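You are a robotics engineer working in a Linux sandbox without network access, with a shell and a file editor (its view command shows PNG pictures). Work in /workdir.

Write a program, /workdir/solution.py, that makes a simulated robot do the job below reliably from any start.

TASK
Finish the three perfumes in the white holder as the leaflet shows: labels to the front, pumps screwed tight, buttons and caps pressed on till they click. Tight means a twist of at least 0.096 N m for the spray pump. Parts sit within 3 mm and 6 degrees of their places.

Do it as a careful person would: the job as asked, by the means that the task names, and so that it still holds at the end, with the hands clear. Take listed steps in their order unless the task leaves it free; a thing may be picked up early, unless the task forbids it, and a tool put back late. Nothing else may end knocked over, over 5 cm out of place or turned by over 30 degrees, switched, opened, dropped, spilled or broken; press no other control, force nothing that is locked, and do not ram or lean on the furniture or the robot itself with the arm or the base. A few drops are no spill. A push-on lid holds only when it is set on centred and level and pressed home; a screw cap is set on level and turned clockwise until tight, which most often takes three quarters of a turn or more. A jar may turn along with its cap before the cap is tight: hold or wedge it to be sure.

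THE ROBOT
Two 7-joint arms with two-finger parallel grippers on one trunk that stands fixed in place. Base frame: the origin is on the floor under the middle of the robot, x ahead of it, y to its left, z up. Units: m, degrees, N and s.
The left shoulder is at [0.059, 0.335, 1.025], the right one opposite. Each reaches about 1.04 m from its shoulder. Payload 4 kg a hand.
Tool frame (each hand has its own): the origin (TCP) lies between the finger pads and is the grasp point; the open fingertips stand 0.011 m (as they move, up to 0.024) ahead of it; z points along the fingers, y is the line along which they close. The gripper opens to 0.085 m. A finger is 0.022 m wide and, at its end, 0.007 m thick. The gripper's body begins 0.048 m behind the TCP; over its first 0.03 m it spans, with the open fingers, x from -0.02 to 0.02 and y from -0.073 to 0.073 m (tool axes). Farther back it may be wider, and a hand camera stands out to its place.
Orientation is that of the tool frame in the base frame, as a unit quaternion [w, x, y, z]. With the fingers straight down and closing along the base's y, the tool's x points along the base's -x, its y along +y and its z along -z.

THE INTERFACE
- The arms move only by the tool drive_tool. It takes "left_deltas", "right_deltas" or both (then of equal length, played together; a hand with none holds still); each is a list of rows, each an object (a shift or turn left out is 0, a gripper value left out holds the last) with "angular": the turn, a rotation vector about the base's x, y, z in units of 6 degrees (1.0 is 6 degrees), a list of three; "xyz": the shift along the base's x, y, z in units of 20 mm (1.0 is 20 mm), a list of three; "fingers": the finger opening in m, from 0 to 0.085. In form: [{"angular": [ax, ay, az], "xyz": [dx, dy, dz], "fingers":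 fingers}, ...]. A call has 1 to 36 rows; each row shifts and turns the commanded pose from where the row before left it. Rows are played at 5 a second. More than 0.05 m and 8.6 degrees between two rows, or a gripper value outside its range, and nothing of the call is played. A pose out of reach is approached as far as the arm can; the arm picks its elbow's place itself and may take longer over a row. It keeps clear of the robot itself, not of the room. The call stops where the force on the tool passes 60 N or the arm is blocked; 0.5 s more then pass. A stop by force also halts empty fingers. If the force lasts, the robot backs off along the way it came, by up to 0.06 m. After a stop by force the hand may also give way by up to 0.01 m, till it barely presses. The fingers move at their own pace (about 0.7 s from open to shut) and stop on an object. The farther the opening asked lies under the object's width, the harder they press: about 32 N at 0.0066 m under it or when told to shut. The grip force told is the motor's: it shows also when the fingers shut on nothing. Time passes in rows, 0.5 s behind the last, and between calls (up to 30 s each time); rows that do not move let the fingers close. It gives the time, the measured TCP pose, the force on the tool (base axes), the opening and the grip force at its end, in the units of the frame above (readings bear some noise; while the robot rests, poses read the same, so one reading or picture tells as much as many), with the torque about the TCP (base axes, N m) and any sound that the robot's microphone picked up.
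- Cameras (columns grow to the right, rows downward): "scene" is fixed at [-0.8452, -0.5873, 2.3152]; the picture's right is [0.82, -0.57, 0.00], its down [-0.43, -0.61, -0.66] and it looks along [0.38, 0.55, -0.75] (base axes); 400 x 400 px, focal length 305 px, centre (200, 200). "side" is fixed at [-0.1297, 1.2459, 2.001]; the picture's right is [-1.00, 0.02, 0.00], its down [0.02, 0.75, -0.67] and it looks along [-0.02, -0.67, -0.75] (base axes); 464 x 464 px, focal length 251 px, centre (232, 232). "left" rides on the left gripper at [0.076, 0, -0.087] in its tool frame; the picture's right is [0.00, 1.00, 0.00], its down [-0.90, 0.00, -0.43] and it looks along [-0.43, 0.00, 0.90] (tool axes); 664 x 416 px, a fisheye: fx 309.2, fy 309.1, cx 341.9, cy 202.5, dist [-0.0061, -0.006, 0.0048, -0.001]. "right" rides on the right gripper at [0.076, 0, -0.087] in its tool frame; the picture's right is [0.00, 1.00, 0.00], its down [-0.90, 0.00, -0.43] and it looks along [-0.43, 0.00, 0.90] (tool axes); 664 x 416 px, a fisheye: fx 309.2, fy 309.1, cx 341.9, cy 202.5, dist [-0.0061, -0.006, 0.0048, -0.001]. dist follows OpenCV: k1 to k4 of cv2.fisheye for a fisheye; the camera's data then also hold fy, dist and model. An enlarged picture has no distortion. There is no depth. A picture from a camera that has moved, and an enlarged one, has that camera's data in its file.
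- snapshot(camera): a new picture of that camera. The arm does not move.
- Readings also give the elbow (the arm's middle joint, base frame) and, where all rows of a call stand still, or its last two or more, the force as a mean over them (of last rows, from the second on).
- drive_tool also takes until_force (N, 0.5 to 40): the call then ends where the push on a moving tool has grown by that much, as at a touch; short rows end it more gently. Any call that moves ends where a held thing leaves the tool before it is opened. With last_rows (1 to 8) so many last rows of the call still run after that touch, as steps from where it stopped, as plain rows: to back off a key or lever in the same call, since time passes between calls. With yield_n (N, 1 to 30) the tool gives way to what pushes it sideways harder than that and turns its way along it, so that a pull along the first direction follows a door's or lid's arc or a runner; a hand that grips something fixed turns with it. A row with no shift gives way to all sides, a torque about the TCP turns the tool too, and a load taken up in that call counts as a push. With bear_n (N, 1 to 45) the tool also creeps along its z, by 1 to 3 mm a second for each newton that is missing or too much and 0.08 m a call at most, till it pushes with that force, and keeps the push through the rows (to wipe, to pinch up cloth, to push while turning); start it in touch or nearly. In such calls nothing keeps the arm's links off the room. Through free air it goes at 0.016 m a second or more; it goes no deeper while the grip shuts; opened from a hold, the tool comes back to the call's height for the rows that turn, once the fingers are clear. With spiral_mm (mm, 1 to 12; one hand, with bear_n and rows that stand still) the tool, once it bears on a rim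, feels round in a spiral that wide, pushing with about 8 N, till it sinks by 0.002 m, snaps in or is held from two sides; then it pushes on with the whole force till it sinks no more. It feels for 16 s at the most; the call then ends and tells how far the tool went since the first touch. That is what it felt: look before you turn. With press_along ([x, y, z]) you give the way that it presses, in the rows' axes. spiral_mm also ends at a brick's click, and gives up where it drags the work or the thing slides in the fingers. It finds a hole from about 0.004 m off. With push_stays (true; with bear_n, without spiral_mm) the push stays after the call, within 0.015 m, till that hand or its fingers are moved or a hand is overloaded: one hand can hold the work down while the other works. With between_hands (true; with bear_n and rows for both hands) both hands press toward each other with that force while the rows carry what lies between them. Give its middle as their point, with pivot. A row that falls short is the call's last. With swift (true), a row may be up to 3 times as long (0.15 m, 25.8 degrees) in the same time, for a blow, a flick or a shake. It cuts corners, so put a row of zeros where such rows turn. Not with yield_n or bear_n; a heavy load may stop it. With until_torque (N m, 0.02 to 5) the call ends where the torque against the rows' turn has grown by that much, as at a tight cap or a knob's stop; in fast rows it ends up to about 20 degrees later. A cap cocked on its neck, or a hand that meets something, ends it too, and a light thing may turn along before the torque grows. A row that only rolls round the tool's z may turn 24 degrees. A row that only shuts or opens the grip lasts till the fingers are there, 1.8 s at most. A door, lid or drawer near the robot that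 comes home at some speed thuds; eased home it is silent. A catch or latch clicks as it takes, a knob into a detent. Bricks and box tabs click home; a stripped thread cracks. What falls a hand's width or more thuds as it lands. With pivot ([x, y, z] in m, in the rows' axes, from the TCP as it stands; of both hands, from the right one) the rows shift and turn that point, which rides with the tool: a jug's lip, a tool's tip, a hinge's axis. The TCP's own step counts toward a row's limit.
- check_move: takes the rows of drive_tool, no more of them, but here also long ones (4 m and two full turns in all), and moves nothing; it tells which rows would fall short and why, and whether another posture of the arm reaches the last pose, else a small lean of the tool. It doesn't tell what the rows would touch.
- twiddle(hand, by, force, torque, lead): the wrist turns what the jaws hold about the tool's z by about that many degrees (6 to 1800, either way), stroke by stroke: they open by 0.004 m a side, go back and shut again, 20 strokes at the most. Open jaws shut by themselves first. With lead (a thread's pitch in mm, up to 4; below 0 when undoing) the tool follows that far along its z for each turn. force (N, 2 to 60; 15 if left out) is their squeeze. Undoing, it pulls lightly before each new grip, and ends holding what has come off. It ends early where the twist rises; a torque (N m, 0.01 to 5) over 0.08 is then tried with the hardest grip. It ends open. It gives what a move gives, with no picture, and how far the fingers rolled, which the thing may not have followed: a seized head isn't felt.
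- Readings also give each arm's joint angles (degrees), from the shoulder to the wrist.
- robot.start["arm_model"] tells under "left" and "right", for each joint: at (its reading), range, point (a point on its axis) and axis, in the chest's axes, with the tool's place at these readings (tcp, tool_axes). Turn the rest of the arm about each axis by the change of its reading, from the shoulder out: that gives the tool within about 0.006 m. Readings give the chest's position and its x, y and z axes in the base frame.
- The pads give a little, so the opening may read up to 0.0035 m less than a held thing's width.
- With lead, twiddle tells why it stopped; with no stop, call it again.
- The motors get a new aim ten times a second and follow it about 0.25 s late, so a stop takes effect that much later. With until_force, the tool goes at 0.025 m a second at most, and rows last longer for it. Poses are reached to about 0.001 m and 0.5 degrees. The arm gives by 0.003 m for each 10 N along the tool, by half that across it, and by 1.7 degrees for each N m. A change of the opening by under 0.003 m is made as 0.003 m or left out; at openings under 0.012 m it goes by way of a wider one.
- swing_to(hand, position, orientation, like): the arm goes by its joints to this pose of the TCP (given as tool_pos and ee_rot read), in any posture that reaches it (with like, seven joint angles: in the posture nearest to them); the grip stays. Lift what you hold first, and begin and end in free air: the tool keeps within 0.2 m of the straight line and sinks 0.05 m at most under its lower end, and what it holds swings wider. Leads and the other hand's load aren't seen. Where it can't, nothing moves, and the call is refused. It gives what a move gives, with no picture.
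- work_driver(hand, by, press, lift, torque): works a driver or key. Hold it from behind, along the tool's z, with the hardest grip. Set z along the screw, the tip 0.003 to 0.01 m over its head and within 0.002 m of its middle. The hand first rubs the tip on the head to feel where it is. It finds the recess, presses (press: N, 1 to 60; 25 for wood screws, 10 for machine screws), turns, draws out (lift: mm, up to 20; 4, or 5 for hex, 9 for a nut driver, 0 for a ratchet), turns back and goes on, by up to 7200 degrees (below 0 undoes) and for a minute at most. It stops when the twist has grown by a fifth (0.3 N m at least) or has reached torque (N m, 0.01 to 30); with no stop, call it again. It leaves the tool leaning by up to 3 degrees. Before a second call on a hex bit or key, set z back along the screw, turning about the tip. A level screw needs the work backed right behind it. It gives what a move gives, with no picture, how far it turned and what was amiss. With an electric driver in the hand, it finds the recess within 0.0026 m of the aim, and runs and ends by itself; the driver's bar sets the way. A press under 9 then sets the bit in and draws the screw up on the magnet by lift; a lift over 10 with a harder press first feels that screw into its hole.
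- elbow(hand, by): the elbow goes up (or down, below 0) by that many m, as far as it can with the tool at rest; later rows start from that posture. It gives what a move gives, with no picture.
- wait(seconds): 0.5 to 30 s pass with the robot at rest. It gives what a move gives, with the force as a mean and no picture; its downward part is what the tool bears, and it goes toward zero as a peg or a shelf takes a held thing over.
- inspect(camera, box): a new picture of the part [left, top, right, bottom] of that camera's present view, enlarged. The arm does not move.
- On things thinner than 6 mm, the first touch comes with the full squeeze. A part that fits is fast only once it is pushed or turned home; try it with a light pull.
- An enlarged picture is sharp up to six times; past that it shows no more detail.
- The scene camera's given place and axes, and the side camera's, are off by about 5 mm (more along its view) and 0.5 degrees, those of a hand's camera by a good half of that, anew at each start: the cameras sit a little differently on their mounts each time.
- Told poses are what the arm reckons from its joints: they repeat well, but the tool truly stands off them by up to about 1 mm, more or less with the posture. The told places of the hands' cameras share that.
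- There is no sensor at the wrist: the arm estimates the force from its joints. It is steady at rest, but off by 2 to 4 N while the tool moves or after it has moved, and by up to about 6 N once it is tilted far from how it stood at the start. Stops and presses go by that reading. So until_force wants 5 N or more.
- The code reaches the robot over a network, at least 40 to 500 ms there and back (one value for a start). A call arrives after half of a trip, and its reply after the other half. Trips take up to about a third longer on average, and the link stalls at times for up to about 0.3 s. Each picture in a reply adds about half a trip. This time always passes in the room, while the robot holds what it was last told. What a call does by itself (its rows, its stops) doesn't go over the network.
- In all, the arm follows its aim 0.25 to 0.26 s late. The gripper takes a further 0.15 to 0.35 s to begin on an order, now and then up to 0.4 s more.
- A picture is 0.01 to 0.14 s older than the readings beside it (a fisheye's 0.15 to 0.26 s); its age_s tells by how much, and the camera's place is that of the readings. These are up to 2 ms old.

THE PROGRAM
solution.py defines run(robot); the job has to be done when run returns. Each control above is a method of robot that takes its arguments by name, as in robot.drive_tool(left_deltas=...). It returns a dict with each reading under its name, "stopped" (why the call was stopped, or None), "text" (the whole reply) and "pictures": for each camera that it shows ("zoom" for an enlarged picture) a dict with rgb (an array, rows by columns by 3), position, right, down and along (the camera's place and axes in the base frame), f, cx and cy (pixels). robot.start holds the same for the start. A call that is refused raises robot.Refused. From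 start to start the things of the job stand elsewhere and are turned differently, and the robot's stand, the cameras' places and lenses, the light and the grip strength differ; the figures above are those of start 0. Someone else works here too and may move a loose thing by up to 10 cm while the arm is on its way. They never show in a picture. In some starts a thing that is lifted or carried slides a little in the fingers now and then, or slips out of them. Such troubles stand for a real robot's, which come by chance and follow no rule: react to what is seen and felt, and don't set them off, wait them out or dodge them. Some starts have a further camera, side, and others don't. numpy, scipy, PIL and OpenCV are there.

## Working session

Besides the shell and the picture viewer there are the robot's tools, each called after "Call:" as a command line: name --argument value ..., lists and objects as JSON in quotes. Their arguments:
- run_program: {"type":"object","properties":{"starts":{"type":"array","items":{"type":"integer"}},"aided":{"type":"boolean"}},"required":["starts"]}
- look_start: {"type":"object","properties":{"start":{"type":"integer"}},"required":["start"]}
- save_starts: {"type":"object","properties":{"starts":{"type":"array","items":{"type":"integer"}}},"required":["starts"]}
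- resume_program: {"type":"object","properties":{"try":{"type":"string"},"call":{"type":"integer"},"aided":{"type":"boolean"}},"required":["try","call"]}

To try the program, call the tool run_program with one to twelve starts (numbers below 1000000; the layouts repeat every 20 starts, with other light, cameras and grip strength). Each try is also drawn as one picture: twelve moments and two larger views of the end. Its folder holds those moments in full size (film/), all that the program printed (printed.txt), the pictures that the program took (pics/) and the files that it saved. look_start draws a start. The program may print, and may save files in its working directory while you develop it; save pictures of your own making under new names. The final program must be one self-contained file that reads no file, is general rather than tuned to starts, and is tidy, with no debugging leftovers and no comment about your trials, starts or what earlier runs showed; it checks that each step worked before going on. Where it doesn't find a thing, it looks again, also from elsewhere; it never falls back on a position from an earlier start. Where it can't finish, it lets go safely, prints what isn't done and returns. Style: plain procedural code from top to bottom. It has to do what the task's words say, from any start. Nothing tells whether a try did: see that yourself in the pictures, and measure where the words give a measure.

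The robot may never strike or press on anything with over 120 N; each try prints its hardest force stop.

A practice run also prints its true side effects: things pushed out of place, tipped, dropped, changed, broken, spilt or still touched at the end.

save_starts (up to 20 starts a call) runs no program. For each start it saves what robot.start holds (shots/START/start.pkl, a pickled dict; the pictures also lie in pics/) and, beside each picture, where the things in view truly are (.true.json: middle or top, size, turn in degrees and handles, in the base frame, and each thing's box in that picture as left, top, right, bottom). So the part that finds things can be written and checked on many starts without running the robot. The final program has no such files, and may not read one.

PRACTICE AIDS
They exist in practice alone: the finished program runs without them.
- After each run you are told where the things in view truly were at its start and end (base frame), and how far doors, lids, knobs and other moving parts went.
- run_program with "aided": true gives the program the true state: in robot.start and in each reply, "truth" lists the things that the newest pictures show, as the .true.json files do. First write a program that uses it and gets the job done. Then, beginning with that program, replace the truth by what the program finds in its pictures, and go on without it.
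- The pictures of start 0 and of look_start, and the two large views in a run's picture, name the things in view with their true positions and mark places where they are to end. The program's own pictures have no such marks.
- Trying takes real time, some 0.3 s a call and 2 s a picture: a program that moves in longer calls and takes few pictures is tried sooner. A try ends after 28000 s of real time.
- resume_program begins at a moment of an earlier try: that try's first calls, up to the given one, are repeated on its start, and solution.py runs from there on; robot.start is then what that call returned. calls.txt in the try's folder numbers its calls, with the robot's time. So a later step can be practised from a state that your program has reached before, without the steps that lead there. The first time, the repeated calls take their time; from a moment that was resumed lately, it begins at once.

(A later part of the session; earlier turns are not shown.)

```bash
cd /workdir && cat src/d_shapes.py src/e_fit.py src/f_find.py
```

```text
# ------------------------------------------------------------------ shapes
# Sizes in mm. A part's frame has its origin in the middle of its foot (a pump's: of its flange), z up its axis
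# and a label toward -x. The frames of the holder and the pump rest lie in their tops.

def frame(x, y, z):
    """The closed outline of a rectangle; one of x, y and z is a number, the others are ranges."""
    flat = [np.isscalar(v) for v in (x, y, z)].index(True)
    a, b = [v for k, v in enumerate((x, y, z)) if k != flat]
    return np.insert(np.array([(a[i], b[j]) for i, j in ((0, 0), (1, 0), (1, 1), (0, 1), (0, 0))], float), flat, (x, y, z)[flat], 1)


def circle(x, y, z, r):
    turn = np.linspace(0, 2 * np.pi, 17)
    return np.column_stack([x + r * np.cos(turn), y + r * np.sin(turn), z + 0 * turn])


def rounded(box, r):
    """The edges of a box that are rounded with radius r: each as its axis, and its offset toward both faces."""
    inner = np.array(box) + [r, -r]
    corners = list(itertools.product((0, 1), repeat=3))
    return [(inner[range(3), a], inner[range(3), b], r * (np.add(a, b) - 1))
            for a, b in itertools.combinations(corners, 2) if abs(np.subtract(a, b)).sum() == 1]


def shape(lines=(), bevels=(), rings=(), walls=(), drums=(), boxes=(), glass=()):
    """Sharp and rounded edges, rings (r, z), round walls (r, z, r, z), solid drums (r, z, z), solid and clear boxes."""
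    hulls = [np.array(list(itertools.product(*box))) * MM for box in (*boxes, *glass)]
    hulls += [np.vstack([circle(0, 0, z, r) for z in ends]) * MM for r, *ends in drums]
    lines = [np.array(line) * MM for line in lines]
    corners = np.vstack(hulls or lines)
    centre = (corners.min(0) + corners.max(0)) / 2
    return dict(lines=lines, bevels=np.reshape(bevels, (-1, 3, 3)) * MM, rings=np.reshape(rings, (-1, 2)) * MM,
                walls=np.reshape(walls, (-1, 4)) * MM, drums=np.reshape(drums, (-1, 3)) * MM,
                boxes=np.reshape(boxes, (-1, 3, 2)) * MM, edges={},
                hulls=hulls, corners=corners, centre=centre, radius=np.linalg.norm(corners - centre, axis=1).max())


COLLAR = dict(rings=[(15, 0), (15, 1.2), (11.1, 15), (10, 16), (7, 20), (2, 28)],
              walls=[(11.1, 1.2, 11.1, 15), (7, 16, 7, 20), (2, 20, 2, 28)],
              drums=[(15, 0, 1.2), (11.1, 0, 15), (10, 15, 16), (7, 16, 20), (2, 20, 28)])
BUTTON = dict(rings=[(3.4, 0), (6.5, 0), (6.5, 15), (5.5, 16)], walls=[(6.5, 0, 6.5, 15)], drums=[(6.5, 0, 15), (5.5, 15, 16)])
SHAPES = {
    'holder': shape([frame((-36, 36), (-125, 125), 0)] + [frame((-16, 16), (y - 24, y + 24), 0) for y in (-80, 0, 80)],
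                    boxes=[((-36, 36), (-125, 125), (-25, 0)), ((-12, 12), (-148, 148), (-25, -14))]),
    'rest': shape([frame((-25, 25), (-85, 85), 0)] + [circle(0, y, 0, 4.5) for y in (-58, 0, 58)],
                  boxes=[((-25, 25), (-85, 85), (-60, 0))]),
    'bottle': shape([frame(-15.1, (-18, 18), (23.3, 56.3))], rounded(((-11, 11), (-19, 19), (8, 56.2)), 3),
                    rings=[(6.9, 80), (4.75, 80), (7.6, 66)], walls=[(7.6, 66, 7.6, 78)], drums=[(6.9, 66, 80), (7.6, 66, 78)],
                    boxes=[((-10.1, 10.1), (-18.1, 18.1), (9, 55.3)), ((-15.1, -14.7), (-18, 18), (23.3, 56.3))],
                    glass=[((-15, 15), (-23, 23), (0, 66))]),
    'collar': shape(**COLLAR),
    'pump': shape(rings=COLLAR['rings'] + [(1.5, -54), (7.5, 0)],
                  walls=COLLAR['walls'] + [(1.5, -54, 1.5, -14), (1.5, -14, 3.5, -8), (3.5, -8, 3.5, 0)],
                  drums=COLLAR['drums'] + [(1.5, -54, -11), (3.5, -11, 0)]),
    'button': shape(**BUTTON),
    'head': shape(**{name: BUTTON[name] + list(np.subtract(COLLAR[name][:-1], drop))
                     for name, drop in (('rings', (0, 22)), ('walls', (0, 22, 0, 22)), ('drums', (0, 22, 22)))}),
    'cap': shape(rings=[(12.5, 0), (16, 0), (16.2, 2), (16.2, 6), (16, 44), (14, 46)], walls=[(16, 6, 16, 44)],
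                 drums=[(16, 0, 44), (14, 44, 46)]),
}


# The middle of each thing as seen from above, its radius there, and the solid that shows its colour.
MARKS = {'holder': ((-25.7, 0, 0), 7, shape(boxes=[((-30, -21), (-4.5, 4.5), (-0.1, 0))])),
         'rest': ((0, 0, 0), 60, shape(boxes=[((-23, 23), (-83, 83), (-0.1, 0))])),
         'cap': ((0, 0, 25), 19, shape(drums=[(14, 9, 44)])),
         'bottle': ((0, 0, 48), 17, shape(boxes=[((-9, 9), (-18, 18), (50, 55))])),
         'pump': ((0, 0, 8), 12, shape(drums=[(10, 1, 15)])),
         'button': ((0, 0, 8), 7.5, shape(drums=[(5.7, 1, 15)]))}
PALM = (-20, 20), (-73, 73), (-100, -55)


def fingertip(opening):
    """How far the fingertips stand ahead of the TCP."""
    return 0.0105 + 0.05715 * (np.sqrt(1 - (0.655 - (0.085 - opening) / 0.1143) ** 2) - 0.756)


def jaws(opening):
    """The boxes of the fingers and their links in the tool frame; the two pads come first."""
    y, tip = opening / 2 / MM, fingertip(opening) / MM
    return [((-x, x), sorted((side * (y + a), side * (y + b))), (tip - c, tip - d))
            for x, a, b, c, d in ((11, 0, 7.5, 37.5, 0), (7.5, 7.5, 14, 42, 6.5), (18, 0, 33, 60, 38)) for side in (-1, 1)]


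def gripper(opening):
    """The boxes of the fingers, their outer links, the hand's body, its camera and the wrist."""
    y, z = np.linspace((opening / 2 / MM + 33, fingertip(opening) / MM - 45), (min(74, 63 + 200 * opening), -64 - 280 * opening), 4).T
    links = [((-19, 19), (-y[n + 1], y[n + 1]), (z[n + 1] if n < 2 else -100, z[n])) for n in range(3)]
    return np.array(jaws(opening) + links + [((-56, 100), (-16, 16), (-125, -83)), ((-45, 45), (-45, 45), (-250, -100)),
                                             ((0, 85), (-47, 47), (-175, -137)), ((-60, 60), (-60, 60), (-370, -250))]) * MM


def pad_edges(opening):
    """The edges of the finger pads that the hand's own camera sees."""
    y, tip = opening / 2 / MM, fingertip(opening) / MM
    lines = [[(11, dy, 7), (11, dy, 36.3)] for dy in (0, 1.5, 6.62)] + [
        [(11, 2, 37.33), (11, 6.1, 37.33)], [(-5, 0, 0), (5, 0, 0)], [(-11, 0, 7), (-11, 0, 36.3)],
        [(9.62, 1, 1.38), (9.62, 5.9, 1.38)], [(-10, 0, 37.33), (10, 0, 37.33)]]
    return shape([[(x, side * (y + dy), tip - dz) for x, dy, dz in line] for line in lines for side in (-1, 1)])


def along(line, spacing):
    """Evenly spaced points on the pieces of a line, and the way it runs at each."""
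    pieces = [(a, b, max(1, round(np.linalg.norm(b - a) / spacing))) for a, b in zip(line, line[1:])]
    return np.vstack([np.hstack([a + np.outer((np.arange(n) + 0.5) / n, b - a), np.tile(unit(b - a), (n, 1))])
                      for a, b, n in pieces])


def edges(form, eye, spacing):
    """Points on a shape's edges, and on the outline of its round walls as seen from `eye`, with their directions."""
    if spacing not in form['edges']:
        sharp = [along(line, spacing) for line in form['lines']]
        for r, z in form['rings']:
            turn = np.linspace(0, 2 * np.pi, max(8, round(2 * np.pi * r / spacing)), endpoint=False)
            sharp.append(np.column_stack([r * np.cos(turn), r * np.sin(turn), z + 0 * turn, -np.sin(turn), np.cos(turn), 0 * turn]))
        walls = [along(wall.reshape(2, 2), spacing) for wall in form['walls']]
        bevels = [np.r_[point, bevel[2]] for bevel in form['bevels'] for point in along(bevel[:2], spacing)]
        form['edges'][spacing] = np.vstack(sharp), np.vstack(walls + [np.zeros((0, 4))]), np.reshape(bevels, (-1, 9))
    sharp, walls, bevels = form['edges'][spacing]
    points, ways, outward = np.hsplit(bevels, 3)
    across = unit(np.cross(ways, eye - points))
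    against_air = abs((across * np.sign(outward)).sum(1)) > abs(across).max(1)
    soft = np.hstack([points + outward * np.where(against_air[:, None], abs(across), 0.5 ** 0.5), ways])
    cosine = (walls[:, 0] + walls[:, 2] / walls[:, 3] * (eye[2] - walls[:, 1])) / max(np.hypot(*eye[:2]), 1e-6)
    r, z, dr, dz = np.tile(walls[abs(cosine) < 1], (2, 1)).T
    turn = np.arctan2(eye[1], eye[0]) + np.outer((1, -1), np.arccos(cosine[abs(cosine) < 1])).ravel()
    c, s = np.cos(turn), np.sin(turn)
    return np.hsplit(np.vstack([sharp, soft, np.column_stack([r * c, r * s, z, dr * c, dr * s, dz])]), 2)


def hidden(form, points, eye, grow=-0.00015):
    """Which points the shape's solids hide from `eye`; all in the shape's frame."""
    p, d = points[:, None], (eye - points)[:, None] + 1e-12
    near, far = np.sort((form['boxes'] + [-grow, grow] - p[..., None]) / d[..., None], -1).transpose(3, 0, 1, 2)
    blocked = (np.maximum(near.max(-1), 0) < np.minimum(far.min(-1), 1)).any(1)
    a, b = (d[..., :2] ** 2).sum(-1), (p[..., :2] * d[..., :2]).sum(-1)
    root = np.sqrt(np.maximum(b * b - a * ((p[..., :2] ** 2).sum(-1) - (form['drums'][:, 0] + grow) ** 2), 0))
    near, far = np.sort((form['drums'][:, 1:] + [-grow, grow] - p[..., 2:]) / d[..., 2:], -1).transpose(2, 0, 1)
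    return blocked | (np.maximum(np.maximum(near, (-b - root) / a), 0) < np.minimum(far, (-b + root) / a)).any(1)


# ------------------------------------------------- fitting shapes to pictures

def eye_in(view, T):
    return (view['T'][:3, 3] - T[:3, 3]) @ T[:3, :3]


def pixel_size(view, point):
    return (point - view['T'][:3, 3]) @ view['T'][:3, 2] / view['f']


def outline(view, form, T, spacing):
    """A shape's visible edge points, their pixels and the directions across the edges in the picture."""
    eye = eye_in(view, T)
    points, ways = edges(form, eye, spacing)
    seen = ~hidden(form, points, eye)
    points, ways = place(T, points[seen]), ways[seen] @ T[:3, :3].T
    sight = unit(place(T, form['centre']) - view['T'][:3, 3])
    for other, where in view['covers']:
        offset = place(where, other['centre']) - view['T'][:3, 3]
        if offset @ offset - (offset @ sight) ** 2 < (other['radius'] + form['radius']) ** 2:
            seen = ~hidden(other, (points - where[:3, 3]) @ where[:3, :3], eye_in(view, where), 0.0003)
            points, ways = points[seen], ways[seen]
    pixels = project(view, points)
    run = (project(view, points + 1e-4 * ways) - pixels) * pixel_size(view, points)[:, None] / 1e-4
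    seen = (np.linalg.norm(run, axis=1) > 0.3) & (pixels > 4).all(1) & (pixels < np.array(view['rgb'].shape[1::-1]) - 4).all(1)
    return points[seen], pixels[seen], unit(run[seen, ::-1]) * [1, -1]


def tones(view, blur=1.0):
    """Log brightness, red over green and green over blue."""
    logs = np.log(cv2.GaussianBlur(view['rgb'].astype(np.float32), (0, 0), blur) + 12)
    return logs @ np.array([[1 / 3, 1, 0], [1 / 3, -1, 1], [1 / 3, 0, -1]], np.float32)


def edge_maps(view, blur):
    """How clear an edge there is at each pixel, from 0 to 1, for eight directions."""
    if blur not in view['maps']:
        dy, dx = np.gradient(tones(view, blur) * np.float32([1, 1.5, 1]) * blur, axis=(0, 1))
        across = np.array([np.linalg.norm(np.cos(a) * dx + np.sin(a) * dy, axis=-1) for a in np.arange(8) * np.pi / 8])
        clear = np.maximum(across - np.roll(across, 4, 0), 0)
        view['maps'][blur] = (clear ** 2 / (clear ** 2 + (0.025 + 2 * np.median(across[:, ::5, ::5])) ** 2)).astype(np.float32), (dx, dy)
    return view['maps'][blur]


def direction(normals):
    return np.round(np.arctan2(normals[:, 1], normals[:, 0]) / np.pi * 8).astype(int) % 8


def search(views, form, poses, shifts, grain):
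    """Slide a shape from each pose by the shifts; gives the best fit as (weight of evidence, pose)."""
    found = []
    for T in poses:
        centre, weight = place(T, form['centre']), np.zeros(len(shifts))
        for view in views:
            maps = edge_maps(view, max(1.0, round(grain / pixel_size(view, poses[0][:3, 3]) / 2)))[0]
            _, pixels, normals = outline(view, form, T, 2 * grain)
            slides, cells = (np.round(p).astype(int) @ (1, maps.shape[2]) for p in (project(view, centre + shifts) - project(view, centre), pixels))
            weight += (maps.take(cells + direction(normals) * maps[0].size + slides[:, None], mode='clip') - FAINT).sum(1) * 2 * grain
        found.append((weight.max(), moved(T, shifts[weight.argmax()])))
    return max(found, key=lambda fit: fit[0])


def nearest_edges(view, points, pixels, normals, reach):
    """How far across the outline the picture's edge lies at each point (m), and how clear it is."""
    size = pixel_size(view, points)
    blur = 1.0 if reach < 6 * size.mean() else 2.0
    maps, slopes = edge_maps(view, blur)
    steps = np.arange(-np.ceil(reach / size.mean()) - 1, np.ceil(reach / size.mean()) + 1.1, 0.5)
    u, v = (pixels[:, None] + steps[:, None] * normals[:, None]).astype(np.float32).transpose(2, 0, 1)
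    dx, dy = (cv2.remap(slope, u, v, cv2.INTER_LINEAR) for slope in slopes)
    steep = np.linalg.norm(dx * normals[:, None, :1] + dy * normals[:, None, 1:], axis=-1)
    clear = map_coordinates(maps, [direction(normals)[:, None] + 0 * u, v, u], order=1)
    peak = (steep >= np.roll(steep, 1, 1)) & (steep > np.roll(steep, -1, 1)) & (abs(steps) < steps[-1] - 0.4)
    merit = peak * clear * np.exp(-0.5 * (steps * size[:, None] / reach) ** 2)
    n, k = np.arange(len(pixels)), np.clip((merit * steep ** 0.3).argmax(1), 1, len(steps) - 2)
    a, b, c = steep[n, k - 1], steep[n, k], steep[n, k + 1]
    return (steps[k] + 0.5 * np.clip((a - c) / (2 * (a - 2 * b + c) - 1e-9), -0.5, 0.5)) * size, merit[n, k]


def nudged(T, axes, change):
    return axes @ pose(change[:3] * MM, rot(change[3:])) @ np.linalg.inv(axes) @ T


def refine(views, form, T, axes, slack, reach):
    """Draw a shape onto the edges in the pictures. It may shift along and turn about `axes` by about `slack` (mm, degrees).

    Gives the pose, the mean clearness of its edges and their weight of evidence."""
    slack, change = np.array(slack, float), np.zeros(6)
    finest = max(0.0003, 0.8 * min(pixel_size(view, T[:3, 3]) for view in views))
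    for reach in np.r_[np.geomspace(max(reach, finest), finest, 5), finest]:
        rows = []
        for view in views:
            points, pixels, normals = outline(view, form, nudged(T, axes, change), 0.001)
            if len(points):
                slopes = [((project(view, place(nudged(np.eye(4), axes, 0.01 * step), points)) - pixels) * normals).sum(1)
                          * pixel_size(view, points) / 0.01 for step in np.eye(6)]
                rows.append(np.column_stack([*slopes, *nearest_edges(view, points, pixels, normals, reach)]))
        if not rows:
            return T, 0.0, 0.0
        rows = np.vstack(rows)
        slopes, offsets, clear, step = rows[:, :6] * slack, rows[:, 6], rows[:, 7], np.zeros(6)
        for _ in range(4):
            weight = clear / (1 + ((offsets - slopes @ step) / (0.4 * reach)) ** 2) / (2 * finest) ** 2
            step = np.linalg.solve(slopes.T * weight @ slopes + np.eye(6), slopes.T * weight @ offsets - change / (slack + 1e-9))
        change = change + step * slack
    return nudged(T, axes, change), clear.sum() / (len(clear) + 5), (clear - FAINT).sum() * 0.001


def calibrate(hand, view):
    """Find how a hand's camera really sits on its mount from a picture of the open fingers; tells whether they showed."""
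    form, camera, grid = pad_edges(view['width']), view['T'], np.arange(-6, 6.1, 0.5) * MM
    view = dict(view, covers=[])
    shifts = np.array(list(itertools.product(grid, grid))) @ camera[:3, :2].T
    poses = [moved(view['tool'], depth * MM * camera[:3, 2]) for depth in range(-12, 13, 2)]
    T = search([view], form, poses, shifts, 0.0006)[1]
    T, clear, _ = refine([view], form, T, camera, (4, 4, 6, 0.35, 0.35, 0.35), 0.0015)
    if clear > 0.65:
        S['mount'][hand] = np.linalg.inv(T) @ camera
    return clear > 0.65


# ------------------------------------------------------------ finding things

def pixel_grid(view):
    return np.moveaxis(np.indices(view['rgb'].shape[:2])[::-1], 0, -1)


def learn_table(hand, views):
    """The table's hue as this hand's camera shows it."""
    samples = []
    for view in views:
        x, y, _ = np.moveaxis(cast(view, pixel_grid(view), TABLE), -1, 0)
        samples.append(tones(view)[(0.5 < x) & (x < 0.8) & (-0.15 < y) & (y < 0.5)])
    S['hue'][hand] = np.median(np.vstack(samples), 0)[1:]


def shades(view):
    """Each pixel's tone against the table's."""
    if 'shades' not in view['maps']:
        tone = tones(view, 1.2) - np.float32([0, *S['hue'][view['hand']]])
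        alike = np.linalg.norm(tone[..., 1:], axis=-1) < 0.08
        tone[..., 0] -= np.median(tone[alike, 0]) if alike.sum() > 2000 else np.percentile(tone[..., 0], 70)
        view['maps']['shades'] = tone
    return view['maps']['shades']


def silhouette(view, form, T, grow=0):
    mask = np.zeros(view['rgb'].shape[:2], np.uint8)
    for points in form['hulls']:
        points = place(T, points)
        points = points[(points - view['T'][:3, 3]) @ view['T'][:3, 2] > 0.02]
        if len(points) > 2:
            cv2.fillConvexPoly(mask, cv2.convexHull(np.round(project(view, points)).astype(np.int32)), 1)
    kernel = cv2.getStructuringElement(cv2.MORPH_ELLIPSE, (2 * abs(grow) + 1,) * 2)
    return (cv2.dilate if grow > 0 else cv2.erode)(mask, kernel) > 0


def foreign(view):
    """The pixels that do not look like the table."""
    if 'foreign' not in view['maps']:
        light, red, yellow = np.moveaxis(shades(view), -1, 0)
        view['maps']['foreign'] = np.hypot(red / 0.07, (yellow + 0.08 * np.minimum(light, 0)) / 0.13) > 1
    return view['maps']['foreign']


def lookup(view, mask, points):
    """A mask's value at the pictures of points, and False outside the picture."""
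    u, v = np.moveaxis(project(view, points).astype(np.float32), -1, 0)
    return cv2.remap(mask.astype(np.uint8), u, v, cv2.INTER_NEAREST) > 0


def ground():
    """The middles of the map's cells, 4 mm apart, at the table's height."""
    x, y = np.meshgrid(np.arange(MAP[0][0], MAP[1][0], 0.004), np.arange(MAP[0][1], MAP[1][1], 0.004), indexing='ij')
    return np.dstack([x + 0.002, y + 0.002, TABLE + 0 * x])


def learn_edges(views):
    """The table's front edge and its right one."""
    cells = ground()
    bare = np.any([lookup(view, ~foreign(view), cells) for view in views], 0)
    _, labels, stats, _ = cv2.connectedComponentsWithStats(cv2.erode(bare.astype(np.uint8), np.ones((3, 3))))
    top = labels == 1 + stats[1:, cv2.CC_STAT_AREA].argmax()
    S['edges'] = (np.percentile(cells[top.argmax(0)[top.any(0)], 0, 0], 30) - 0.006,
                  np.percentile(cells[0, top.argmax(1)[top.any(1)], 1], 30) - 0.006)


def on_table(points, margin=0.0):
    return (points[..., 0] > S['edges'][0] + margin) & (points[..., 1] > S['edges'][1] + margin) & (points[..., 0] < 0.97)


def painted(view, tone):
    """The pixels that are close to a tone."""
    if tone not in view['maps']:
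        distance = np.linalg.norm((shades(view) - np.float32(tone)) * np.float32([0.3, 1.3, 1]), axis=-1)
        view['maps'][tone] = foreign(view) & (distance < 0.12 + 0.25 * np.hypot(*tone[1:]))
    return view['maps'][tone]


def upright(T):
    return T[2, 2] > 0.9


def form_of(kind, T):
    """The shape that a thing shows: a standing pump has its tube hidden, and a fitted button is one with its pump."""
    if kind == 'button' and T[2, 3] > TABLE + 0.09:
        return SHAPES['head']
    return SHAPES['collar' if kind == 'pump' and upright(T) else kind]


def looks_round(kind, T):
    """Whether a thing looks the same from all sides."""
    return abs(T[2, 2]) > 0.9 and not SHAPES[kind]['lines']


def middle(kind, T):
    return place(T, np.array(MARKS[kind][0]) * MM)


def attitudes(kind):
    """The ways in which a thing can rest on a surface at height 0, the likeliest first."""
    lying, flipped = rot(Y, -90), rot(Y, 180)
    turns = {'bottle': [np.eye(3), lying, rot(Y, 90), lying @ rot(Z, 90), lying @ rot(Z, -90)], 'pump': [rot(Y, -104.5)],
             'cap': [lying, np.eye(3), flipped], 'button': [lying, np.eye(3), flipped]}.get(kind, [np.eye(3)])
    points = SHAPES[kind]['corners']
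    return [pose(-(R @ MARKS[kind][0] * MM) * [1, 1, 0] - (points @ R[2]).min() * Z, R) for R in turns]


def spun(T, point, degrees):
    """A pose turned about the vertical through a point."""
    return pose(point, rot(Z, degrees)) @ pose(-np.asarray(point)) @ T


def flat_grid(radius, step):
    side = np.arange(-round(radius / step), round(radius / step) + 1) * step
    return np.array([(x, y, 0) for x in side for y in side if np.hypot(x, y) <= radius + step / 2])


def in_view(view, point, border=15):
    pixel, ahead = project(view, point), (point - view['T'][:3, 3]) @ view['T'][:3, 2]
    return ahead > 0.03 and (pixel > border).all() and (pixel < np.array(view['rgb'].shape[1::-1]) - border).all()


def among(view, things):
    """The same picture, knowing that these things may hide others in it."""
    covers = [(dict(form_of(kind, T), boxes=form_of(kind, T)['boxes'][:1]), T) for (_, kind), T in things.items()]
    return dict(view, covers=view['covers'] + covers)


def unexplained(view, things, rim=0.002):
    """The pixels on the table that show neither the table nor a known thing."""
    mask = foreign(view) & on_table(cast(view, pixel_grid(view), TABLE), 0.005)
    for form, T in view['covers'][:1] + [(form_of(kind, T), T) for (_, kind), T in things.items()]:
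        if in_view(view, T[:3, 3], -400):
            mask = mask & ~silhouette(view, form, T, round(rim / pixel_size(view, T[:3, 3])))
    return mask


def spots(mask, radius, least):
    """The middles of the patches of about this radius (pixels) in a mask."""
    shrink = max(1, int(radius / 5))
    small = cv2.resize(mask.astype(np.float32), None, fx=1 / shrink, fy=1 / shrink, interpolation=cv2.INTER_AREA)
    inner, outer = (cv2.GaussianBlur(small, (0, 0), radius / shrink * k, borderType=cv2.BORDER_CONSTANT) for k in (0.7, 1.4))
    peak = inner - outer
    v, u = np.nonzero((peak > least) & (peak >= cv2.dilate(peak, np.ones((9, 9)))))
    return (np.column_stack([u, v]) + 0.5) * shrink - 0.5


def fit_near(views, kind, T, radius, turn):
    """The best fit of a thing that rests as in T, within a distance of it and an angle about the vertical."""
    form = form_of(kind, T)
    turn = 0 if looks_round(kind, T) else turn
    step, grain = np.clip(0.25 / form['radius'], 5, 15), max(0.0008, radius / 14, form['radius'] / 70)
    for radius, turn, step in ((radius, turn, step), (2 * grain, min(turn, 0.7 * step), step / 4)):
        poses = [spun(T, middle(kind, T), a) for a in np.arange(-(turn // step), turn // step + 1) * step]
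        evidence, T = search(views, form, poses, flat_grid(radius, grain), grain)
    return evidence, T


def sharpen(views, kind, T, reach=0.0015):
    return refine(views, form_of(kind, T), T, pose(middle(kind, T)), (3, 3, 0.3, 0, 0, 5), reach)


def shares(views, kind, T):
    """For each of a kind's colours, how much of a thing's surface shows it."""
    masks = [(view, silhouette(view, MARKS[kind][2], T)) for view in views]
    total = max(1, sum(mask.sum() for _, mask in masks))
    return {colour: sum(painted(view, tone)[mask].sum() for view, mask in masks) / total for colour, tone in PAINTS[kind].items()}


def colour_of(views, kind, T):
    """The colour of a thing, or None. Gold glares, so a little of it counts for much."""
    share = shares(views, kind, T)
    if PAINTS[kind] is METALS:
        share['pink'] *= 3
    return max(share, key=share.get) if max(share.values()) > 0.15 else None


def apart(view, mask, kind, T):
    """How well a thing's silhouette fills a patch of the mask, and ends with it."""
    step = max(1, round(0.002 / pixel_size(view, T[:3, 3])))
    inner, outer = silhouette(view, MARKS[kind][2], T, -step // 2), silhouette(view, form_of(kind, T), T, step)
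    ring = cv2.dilate(outer.astype(np.uint8), np.ones((8 * step + 1,) * 2)).astype(bool) & ~outer
    return 0.4 * foreign(view)[inner].sum() / max(1, inner.sum()) - mask[ring].sum() / max(1, ring.sum())


def first_guesses(view, mask, kind, colours, thorough):
    """The points at which a picture may show a thing of this kind."""
    size = pixel_size(view, cast(view, (view['cx'], view['cy']), TABLE + 0.02))
    radius = MARKS[kind][1] * MM / size
    if PAINTS[kind] is METALS:
        _, labels, stats, _ = cv2.connectedComponentsWithStats(mask.astype(np.uint8))
        pixels = spots(mask & (thorough | (stats[labels, cv2.CC_STAT_AREA] * size ** 2 < 0.0016)), radius, 0.15 if thorough else 0.24)
        there = cv2.blur(shades(view), (5, 5))[tuple(pixels.astype(int).T[::-1])]
        pixels = pixels[abs(there[:, 1] - 0.25 * there[:, 2]) < 0.12]
    else:
        pixels = np.vstack([spots(mask & painted(view, PAINTS[kind][colour]), radius, 0.13) for colour in colours])
    return list(cast(view, pixels, TABLE + middle(kind, attitudes(kind)[0])[2]))


def candidates(views, kind, colours, things, thorough):
    """Places where the pictures show a thing of this kind, as (merit, pose), the best first."""
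    masks, size = [unexplained(view, things) for view in views], MARKS[kind][1] * MM
    points = [p for view, mask in zip(views, masks) for p in first_guesses(view, mask, kind, colours, thorough)]
    ways = attitudes(kind)[:1 if kind == 'bottle' and not thorough else None]
    guesses = [([moved(A, [*p[:2], TABLE]) for A in ways], 0.85 * size, 180) for n, p in enumerate(points)
               if all(np.linalg.norm(p - q) > 0.4 * size for q in points[:n])]
    if kind == 'pump' and REST in things:
        guesses += [([things[REST] @ pose(y * Y)], 0.004, 0) for y in (-0.058, 0, 0.058)]
    found, taken = [], [middle(other, T) for (_, other), T in things.items() if other in STEPS]
    for poses, radius, turn in guesses:
        seen = [n for n, view in enumerate(views) if in_view(view, middle(kind, poses[0]), min(size, 0.015) / pixel_size(view, poses[0][:3, 3]) + 8)]
        if seen and all(np.linalg.norm(middle(kind, poses[0]) - point) > 0.012 for point in taken):
            T = max((fit_near([views[n] for n in seen], kind, T, radius, turn) for T in poses), key=lambda fit: fit[0])[1]
            fits = [sharpen([views[n]], kind, fit_near([views[n]], kind, T, 0.003, 0)[1]) for n in seen]
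            merits = [(clear, apart(views[n], masks[n], kind, there)) for n, (there, clear, _) in zip(seen, fits) if clear]
            if merits:
                found.append((np.mean(merits, 0).sum(), max(fits, key=lambda fit: fit[2])[0]))
    found.sort(key=lambda fit: -fit[0])
    return [fit for n, fit in enumerate(found)
            if all(np.linalg.norm(middle(kind, fit[1]) - middle(kind, other[1])) > 1.4 * size for other in found[:n])]


def identify(views, things):
    """Add to `things` all that the pictures surely show; the large kinds come first."""
    for kind in PAINTS:
        colours = [colour for colour in PAINTS[kind] if (colour, kind) not in things]
        if colours:
            for merit, T in candidates([among(view, things) for view in views], kind, colours, things, False):
                colour = colour_of([view for view in views if in_view(view, middle(kind, T))], kind, T)
                if merit > SURE[kind] and colour in colours:
                    things.setdefault((colour, kind), T)


def leads(views, key, things):
    """The poses in which the pictures may show a part, the likeliest first."""
    colour, kind = key
    found = []
    for merit, T in candidates([among(view, things) for view in views], kind, [colour], things, True):
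        share = shares([view for view in views if in_view(view, middle(kind, T))], kind, T)[colour]
        found.append((merit + 0.3 * min(share, 0.5) - 0.4 * np.linalg.norm((T - things[HOLDER])[:2, 3]), T))
    return [T for _, T in sorted(found, key=lambda lead: -lead[0])]
```

```bash
cd /workdir && cat src/g_clear.py src/h_look.py
```

```text
# ------------------------------------------------------------- keeping clear
# What stands on the table is kept as a map of heights in mm, with cells of 1 mm.

def map_clutter(views, things):
    """Map all that is not part of the job: low things near the robot, boards that lean back farther off."""
    cells = ground()
    bare = np.any([lookup(view, ~foreign(view), cells) for view in views], 0)
    unseen = ~np.any([lookup(view, np.ones(view['rgb'].shape[:2]), cells) for view in views], 0) & (cells[..., 0] > 0.9)
    other = (np.any([lookup(view, unexplained(view, things, 0.005), cells) for view in views], 0) | unseen) & ~bare
    other = cv2.morphologyEx(other.astype(np.uint8), cv2.MORPH_OPEN, np.ones((3, 3)))
    other = cv2.morphologyEx(other, cv2.MORPH_CLOSE, np.ones((3, 3))) > 0
    depth = np.arange(len(cells))[:, None] * 4
    depth = cv2.dilate((depth - np.maximum.accumulate(depth * ~other)).astype(np.uint16), np.ones((1, 11)))
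    S['clutter'] = (other * np.clip(2 * depth * (cells[..., 0] > 0.76), 50, 280)).astype(np.uint16)


def cell(points):
    return ((np.asarray(points)[..., :2] - MAP[0]) / MM).astype(int)


def skylines(without=()):
    """The map of heights, grown by each of the margins."""
    top = np.kron(S['clutter'], np.ones((4, 4), np.uint16))
    solids = [place(T, hull) for key, T in S['things'].items() if key not in without for hull in form_of(key[1], T)['hulls']]
    for solid in sorted(solids, key=lambda solid: solid[:, 2].max()):
        cv2.fillConvexPoly(top, cv2.convexHull(cell(solid)[:, ::-1].astype(np.int32)), round((solid[:, 2].max() - TABLE) / MM))
    return [cv2.dilate(top + (top > 0) * np.uint16(min(m, 2)), cv2.getStructuringElement(cv2.MORPH_ELLIPSE, (2 * m + 1,) * 2)) for m in MARGINS]


def above(skyline, points):
    """How far the points lie above the map."""
    i, j = np.moveaxis(cell(points), -1, 0)
    return points[..., 2] - TABLE - MM * skyline[i.clip(0, skyline.shape[0] - 1), j.clip(0, skyline.shape[1] - 1)]


def room(maps, points):
    """The widest margin (mm) by which the points are clear of everything, or 0."""
    if points[:, 2].min() < TABLE + 0.001:
        return 0
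    return next((m for m, skyline in zip(MARGINS[::-1], maps[::-1]) if above(skyline, points).min() > 0), 0)


def skin(box, spacing):
    sides = [np.linspace(a, b, 2 + int((b - a) / spacing)) for a, b in box]
    points = np.stack(np.meshgrid(*sides), -1).reshape(-1, 3)
    return points[((points == box[:, 0]) | (points == box[:, 1])).any(1)]


@functools.cache
def hand_points(opening):
    """Points all over the hand; its body gets some room to spare."""
    boxes = gripper(opening)
    return np.vstack([skin(box, 0.004) for box in boxes[:4]] + [skin(box, 0.008) for box in boxes[4:9]]
                     + [skin(box + [-0.004, 0.004], 0.013) for box in boxes[9:]])


def part_points(kind, hold):
    """Points all over a part in the hand."""
    return place(hold, np.vstack([skin(np.column_stack([hull.min(0), hull.max(0)]), 0.006) for hull in SHAPES[kind]['hulls']]))


def twist(hand, T):
    """How far the hand's heading is from the middle of the wrist's range."""
    return wrap(hand_angles(T[:3, :3])[0] - bearing(hand, T[:3, 3]))


def awkward(hand):
    """Whether the arm has swung its shoulder over or wound up its wrist."""
    shoulder, lift, _, _, forearm, wrist, _ = joints(hand)
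    return abs(shoulder) > 100 or lift < 0 or abs(forearm) > 75 or wrist < 10


def straighten(hand):
    """Bring an empty arm back into its plain posture, high over the table."""
    for by in (0.15, -0.15, 0):
        drive(hand, [at_height(tool(hand), max(tool(hand)[2, 3], 1.03))])
        S['aim'][hand] = tool(hand)
        if tool(hand)[2, 3] > 0.98 or not by:
            break
        note(hand, S['robot'].elbow(hand=hand, by=by))
    note(hand, S['robot'].swing_to(hand=hand, position=[0.5, 0.8 * S['shoulder'][hand][1], 1.06], orientation=[0, 1, 0, 0], like=POSTURE))


def tracks(hand, a, b, loaded):
    """Ways between two (x, y, z, heading, tilt, lean) vectors: direct, turning halfway, and for a load also roundabout."""
    outward = ((a[:3] + b[:3]) / 2 - S['shoulder'][hand]) * [1, 1, 0]
    x, y, _ = S['shoulder'][hand] + unit(outward) * np.clip(np.linalg.norm(outward), 0.48, 0.56)
    x = max(x, S['edges'][0] + 0.06 if loaded else 0)
    yield [a, b]
    yield [a, *(np.r_[x, y, (a[2] + b[2]) / 2, v[3], (a[4:] + b[4:]) / 2 * loaded] for v in (a, b)), b]
    for u, v in np.random.default_rng(0).normal(0, 0.05, (24 * loaded, 2, 2)):
        yield [a, np.r_[a[:2] + u, a[2:]], np.r_[b[:2] + v, b[2:]], b]


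def hug(hand, stops, skyline, points, loaded):
    """Poses along a track that pass over everything, and what they risk. A loaded hand stays low and over the table."""
    step = PACE[loaded]
    counts = [max(1, int(np.ceil(max(np.linalg.norm((v - u)[:2]) / step * 2, np.linalg.norm((v - u)[3:]) / 3.9))))
              for u, v in zip(stops, stops[1:])]
    vectors = np.vstack([np.linspace(u, v, n, endpoint=False) for u, v, n in zip(stops, stops[1:], counts)] + [stops[-1]])
    poses = [pose(v[:3], hand_turn(*v[3:])) for v in vectors]
    gaps = np.array([(above(skyline, cloud).min(), cloud[:, 2].min() - TABLE) for cloud in (place(T, points) for T in poses)])
    heights = maximum_filter1d(vectors[:, 2] - gaps[:, 0] + 0.02, 5)
    if not loaded:
        heights = np.maximum(heights, [aloft(hand, T)[2, 3] for T in poses])
    falls = gaps[:, 1] + heights - vectors[:, 2] + 0.04 + 0.2 * ~on_table(vectors, 0.04)
    climbs = abs(np.diff(np.r_[stops[0][2], heights, stops[-1][2]])) / step * 2
    risk = falls @ (1 + (climbs[1:] + climbs[:-1]) / 2) if loaded else len(poses)
    return risk, [at_height(T, z) for T, z in zip(poses, heights)]


def ways(hand, start, goal, maps, points, loaded):
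    """Paths that go straight up, across and straight down, the best first."""
    a, b = (np.r_[T[:3, 3], hand_angles(T[:3, :3])] for T in (start, goal))
    wound = twist(hand, start)
    if start is S['aim'][hand] and not awkward(hand):
        roll = -joints(hand)[6] * np.sign(S['shoulder'][hand][1])
        wound = roll + wrap(wound - roll)
    turn = twist(hand, goal) + bearing(hand, b[:3]) - wound - bearing(hand, a[:3])
    for turn in [turn, turn - 360 * np.sign(turn)][:1 + (abs(turn) > 20)]:
        b[3] = a[3] + turn
        found = [hug(hand, stops, maps[-1], points, loaded) for stops in tracks(hand, a, b, loaded)]
        found = [way for way in found if all(0.26 < stretch(hand, T) < 0.731 for T in way[1][1:])]
        for _, poses in sorted(found, key=lambda way: way[0])[:3]:
            yield poses[:-1:2] + [poses[-1], goal]


def thinned(path):
    return path[:-2:1 + len(path) // 12] + path[-2:]


def travel(hand, goal, then=(), fingers=None):
    """Go through free air to `goal`, in a posture from which the poses `then` can be reached."""
    loaded = S['held'] is not None
    points = hand_points(round(max(width(hand), fingers or 0), 3))
    if loaded:
        points = np.vstack([points, part_points(S['held'][0][1], S['held'][1])])
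    for way in ways(hand, S['aim'][hand], goal, skylines(), points, loaded):
        if feasible(hand, thinned(way) + list(then)):
            for leg, opening in ((way[:1], None), (way[1:-1], fingers)) + ((way[-1:], None),) * (not loaded):
                if opening or any(not np.allclose(T, S['aim'][hand], atol=3e-4) for T in leg):
                    if drive(hand, leg, 1.1 * PACE[loaded], opening)['stopped']:
                        raise Trouble('a move was stopped: %s' % S['now']['stopped'])
            if loaded:
                drive(hand, way[-1:], 0.005, until_force=10)
            return True
    if loaded or not awkward(hand):
        return False
    straighten(hand)
    return not awkward(hand) and travel(hand, goal, then, fingers)


def park(hand):
    """Take a hand out of the other's way."""
    goal = pose((0.46, 0.52 * np.sign(S['shoulder'][hand][1]), 1.05), hand_turn(0))
    if hand in S['out'] and not travel(hand, goal):
        raise Trouble('the %s hand cannot be moved aside' % hand)
    S['out'].discard(hand)


def use(hand):
    park(HANDS[1 - HANDS.index(hand)])
    S['out'].add(hand)
    if joints(hand)[1] < 0 and not S['held']:
        straighten(hand)


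def strain(hand, T):
    """How awkward a pose is for an arm; infinite if it is out of reach."""
    if not in_reach(hand, T):
        return np.inf
    return (max(0, stretch(hand, T) - 0.66) / 0.06) ** 2 + (abs(twist(hand, T)) / 150) ** 4


# ------------------------------------------------------------------ looking

def prepare(hand):
    """Calibrate a hand's camera, with the bare table behind the fingers."""
    use(hand)
    for y in (0.44, 0.3, 0.15) if hand == 'left' else (-0.12, -0.04, -0.2):
        if travel(hand, pose((0.6, y, 1.02), hand_turn(0, 45)), fingers=0.085):
            S['tag'] = 'finger'
            if calibrate(hand, zoom(hand, place(tool(hand), 0.005 * Z), 0.12)):
                return
    raise Trouble('the %s camera does not show its fingers' % hand)


def tiles(shift):
    """Pictures of the whole table from above."""
    views = []
    for hand, row in (('left', (0.66, 0.44, 0.22, 0.0)), ('right', (-0.22, -0.44))):
        if hand not in S['hue']:
            prepare(hand)
        use(hand)
        for y in row:
            spot = np.array([0.575, y, 1.09]) + shift
            if travel(hand, pose(spot, hand_turn(0, 17)), fingers=0.085):
                S['tag'] = 'tile'
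                views.append(zoom(hand, np.array([0.68, spot[1], TABLE]), 0.44))
    return views


def survey(shift):
    """Find the things that are not yet in their places, and map the rest of the table; gives the pictures."""
    views = tiles(shift)
    if not S['hue']:
        for hand in HANDS:
            learn_table(hand, [view for view in views if view['hand'] == hand])
        learn_edges(views)
    things = {key: T for key, T in S['things'].items() if key in S['fitted'] | S['seated']}
    identify(views, things)
    S['things'].update(things)
    map_clutter(views, S['things'])
    return views


def peer(point, sides, slant, size, without=()):
    """A close picture of a point from one of the sides (compass angles, the best first), slanted from the vertical."""
    maps, options = skylines(without), []
    for rank, side in enumerate(sides):
        eye = point + rot(Z, side) @ (np.tan(np.radians(slant)), 0, 1) * (1.03 - point[2])
        hiding = 3 * (above(maps[1], np.linspace(point, eye, 100)[2:]).min() < 0)
        for hand, heading, tilt in itertools.product(HANDS, range(0, 360, 30), (0, 20, 40)):
            R = hand_turn(heading, tilt)
            T = pose(eye - R @ S['mount'][hand][:3, 3], R)
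            right, down, ahead = (point - eye) @ (T @ S['mount'][hand])[:3, :3]
            if -0.45 * ahead < down < 0.05 * ahead and abs(right) < 0.6 * ahead and in_reach(hand, T):
                effort = np.linalg.norm(rotvec(R @ tool(hand)[:3, :3].T)) / 180 + 0.5 * (hand not in S['out'])
                options.append((hiding + 0.3 * (rank // 2) + strain(hand, T) + effort, hand, T))
    for _, hand, T in sorted(options, key=lambda option: option[0])[:12]:
        use(hand)
        if travel(hand, T):
            return zoom(hand, point, size)
    raise Trouble('there is no way to look closely')


def reversed_ends(kind, T):
    """A bottle turned half round, or a cap or button with its ends swapped."""
    centre = SHAPES[kind]['centre']
    return T @ pose(centre, rot(Z if kind == 'bottle' else X, 180)) @ pose(-centre)


def others(key):
    return {other: T for other, T in S['things'].items() if other != key}


def close_fit(view, kind, T):
    """The best fit of a part near T to a close picture, in whichever way it rests, as (pose, clearness)."""
    rests = [T] if kind == 'pump' and upright(T) else [moved(A, [*middle(kind, T)[:2], TABLE]) for A in attitudes(kind)]
    guesses = [spun(A, middle(kind, A), turn) for A in rests for turn in range(0, 1 if looks_round(kind, A) else 360, 90)]
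    fits = [sharpen([view], kind, fit_near([view], kind, guess, 0.009, 45)[1]) for guess in guesses]
    if kind != 'pump':
        guess = reversed_ends(kind, max(fits, key=lambda fit: fit[2])[0])
        fits.append(sharpen([view], kind, fit_near([view], kind, guess, 0.003, 10)[1]))
    # From behind, the liquid's edges pass for a label; a label that faces the camera shows far more.
    return max(fits, key=lambda fit: fit[2] / (1.3 if kind == 'bottle' and eye_in(view, fit[0])[0] < 0 else 1))[:2]


def telling_side(kind, T):
    """The way from which a part shows how it is turned: a bottle's label, or the foot of a lying part."""
    return -T[:3, 0] if abs(T[2, 2]) > 0.9 else -T[:3, 2]


def examine(key, T):
    """Look closely whether a part is at T, and note just how it rests."""
    colour, kind = key
    unclear = []
    for _ in range(3):
        sides = [azimuth(telling_side(kind, T)) + a + b for a in (0, 30, -30, 50, -50) for b in (0, 180)]
        sides = [side for side in sides if all(abs(wrap(side - other)) > 40 for other in unclear)]
        S['tag'] = key
        view = among(peer(middle(kind, T), sides, 35, 0.04 + 2.4 * SHAPES[kind]['radius'], [key]), others(key))
        T, clear = close_fit(view, kind, T)
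        log('examine', key, T[:3, 3], T[:3, 2], clear, shares([view], kind, T))
        if clear < 0.2 or colour_of([view], kind, T) != colour:
            return False
        side = azimuth(view['T'][:3, 3] - middle(kind, T))
        if clear < 0.42:
            unclear.append(side)
        elif kind == 'pump' or looks_round(kind, T) or abs(np.cos(np.radians(side - azimuth(telling_side(kind, T))))) > 0.55:
            S['things'][key] = T
            return True
    return False


def locate(key):
    """Make sure where a part is; if it is not where it was, search the table for it."""
    if key in S['things'] and examine(key, S['things'][key]):
        return
    for shift in LOOKOUTS:
        S['things'].pop(key, None)
        views = survey(shift)
        T = S['things'].pop(key, None)
        if (T is not None and examine(key, T)) or any(examine(key, T) for T in leads(views, key, S['things'])[:4]):
            return map_clutter(views, S['things'])
    S['searches'][key] += 1
    raise Trouble('it is nowhere to be seen')
```

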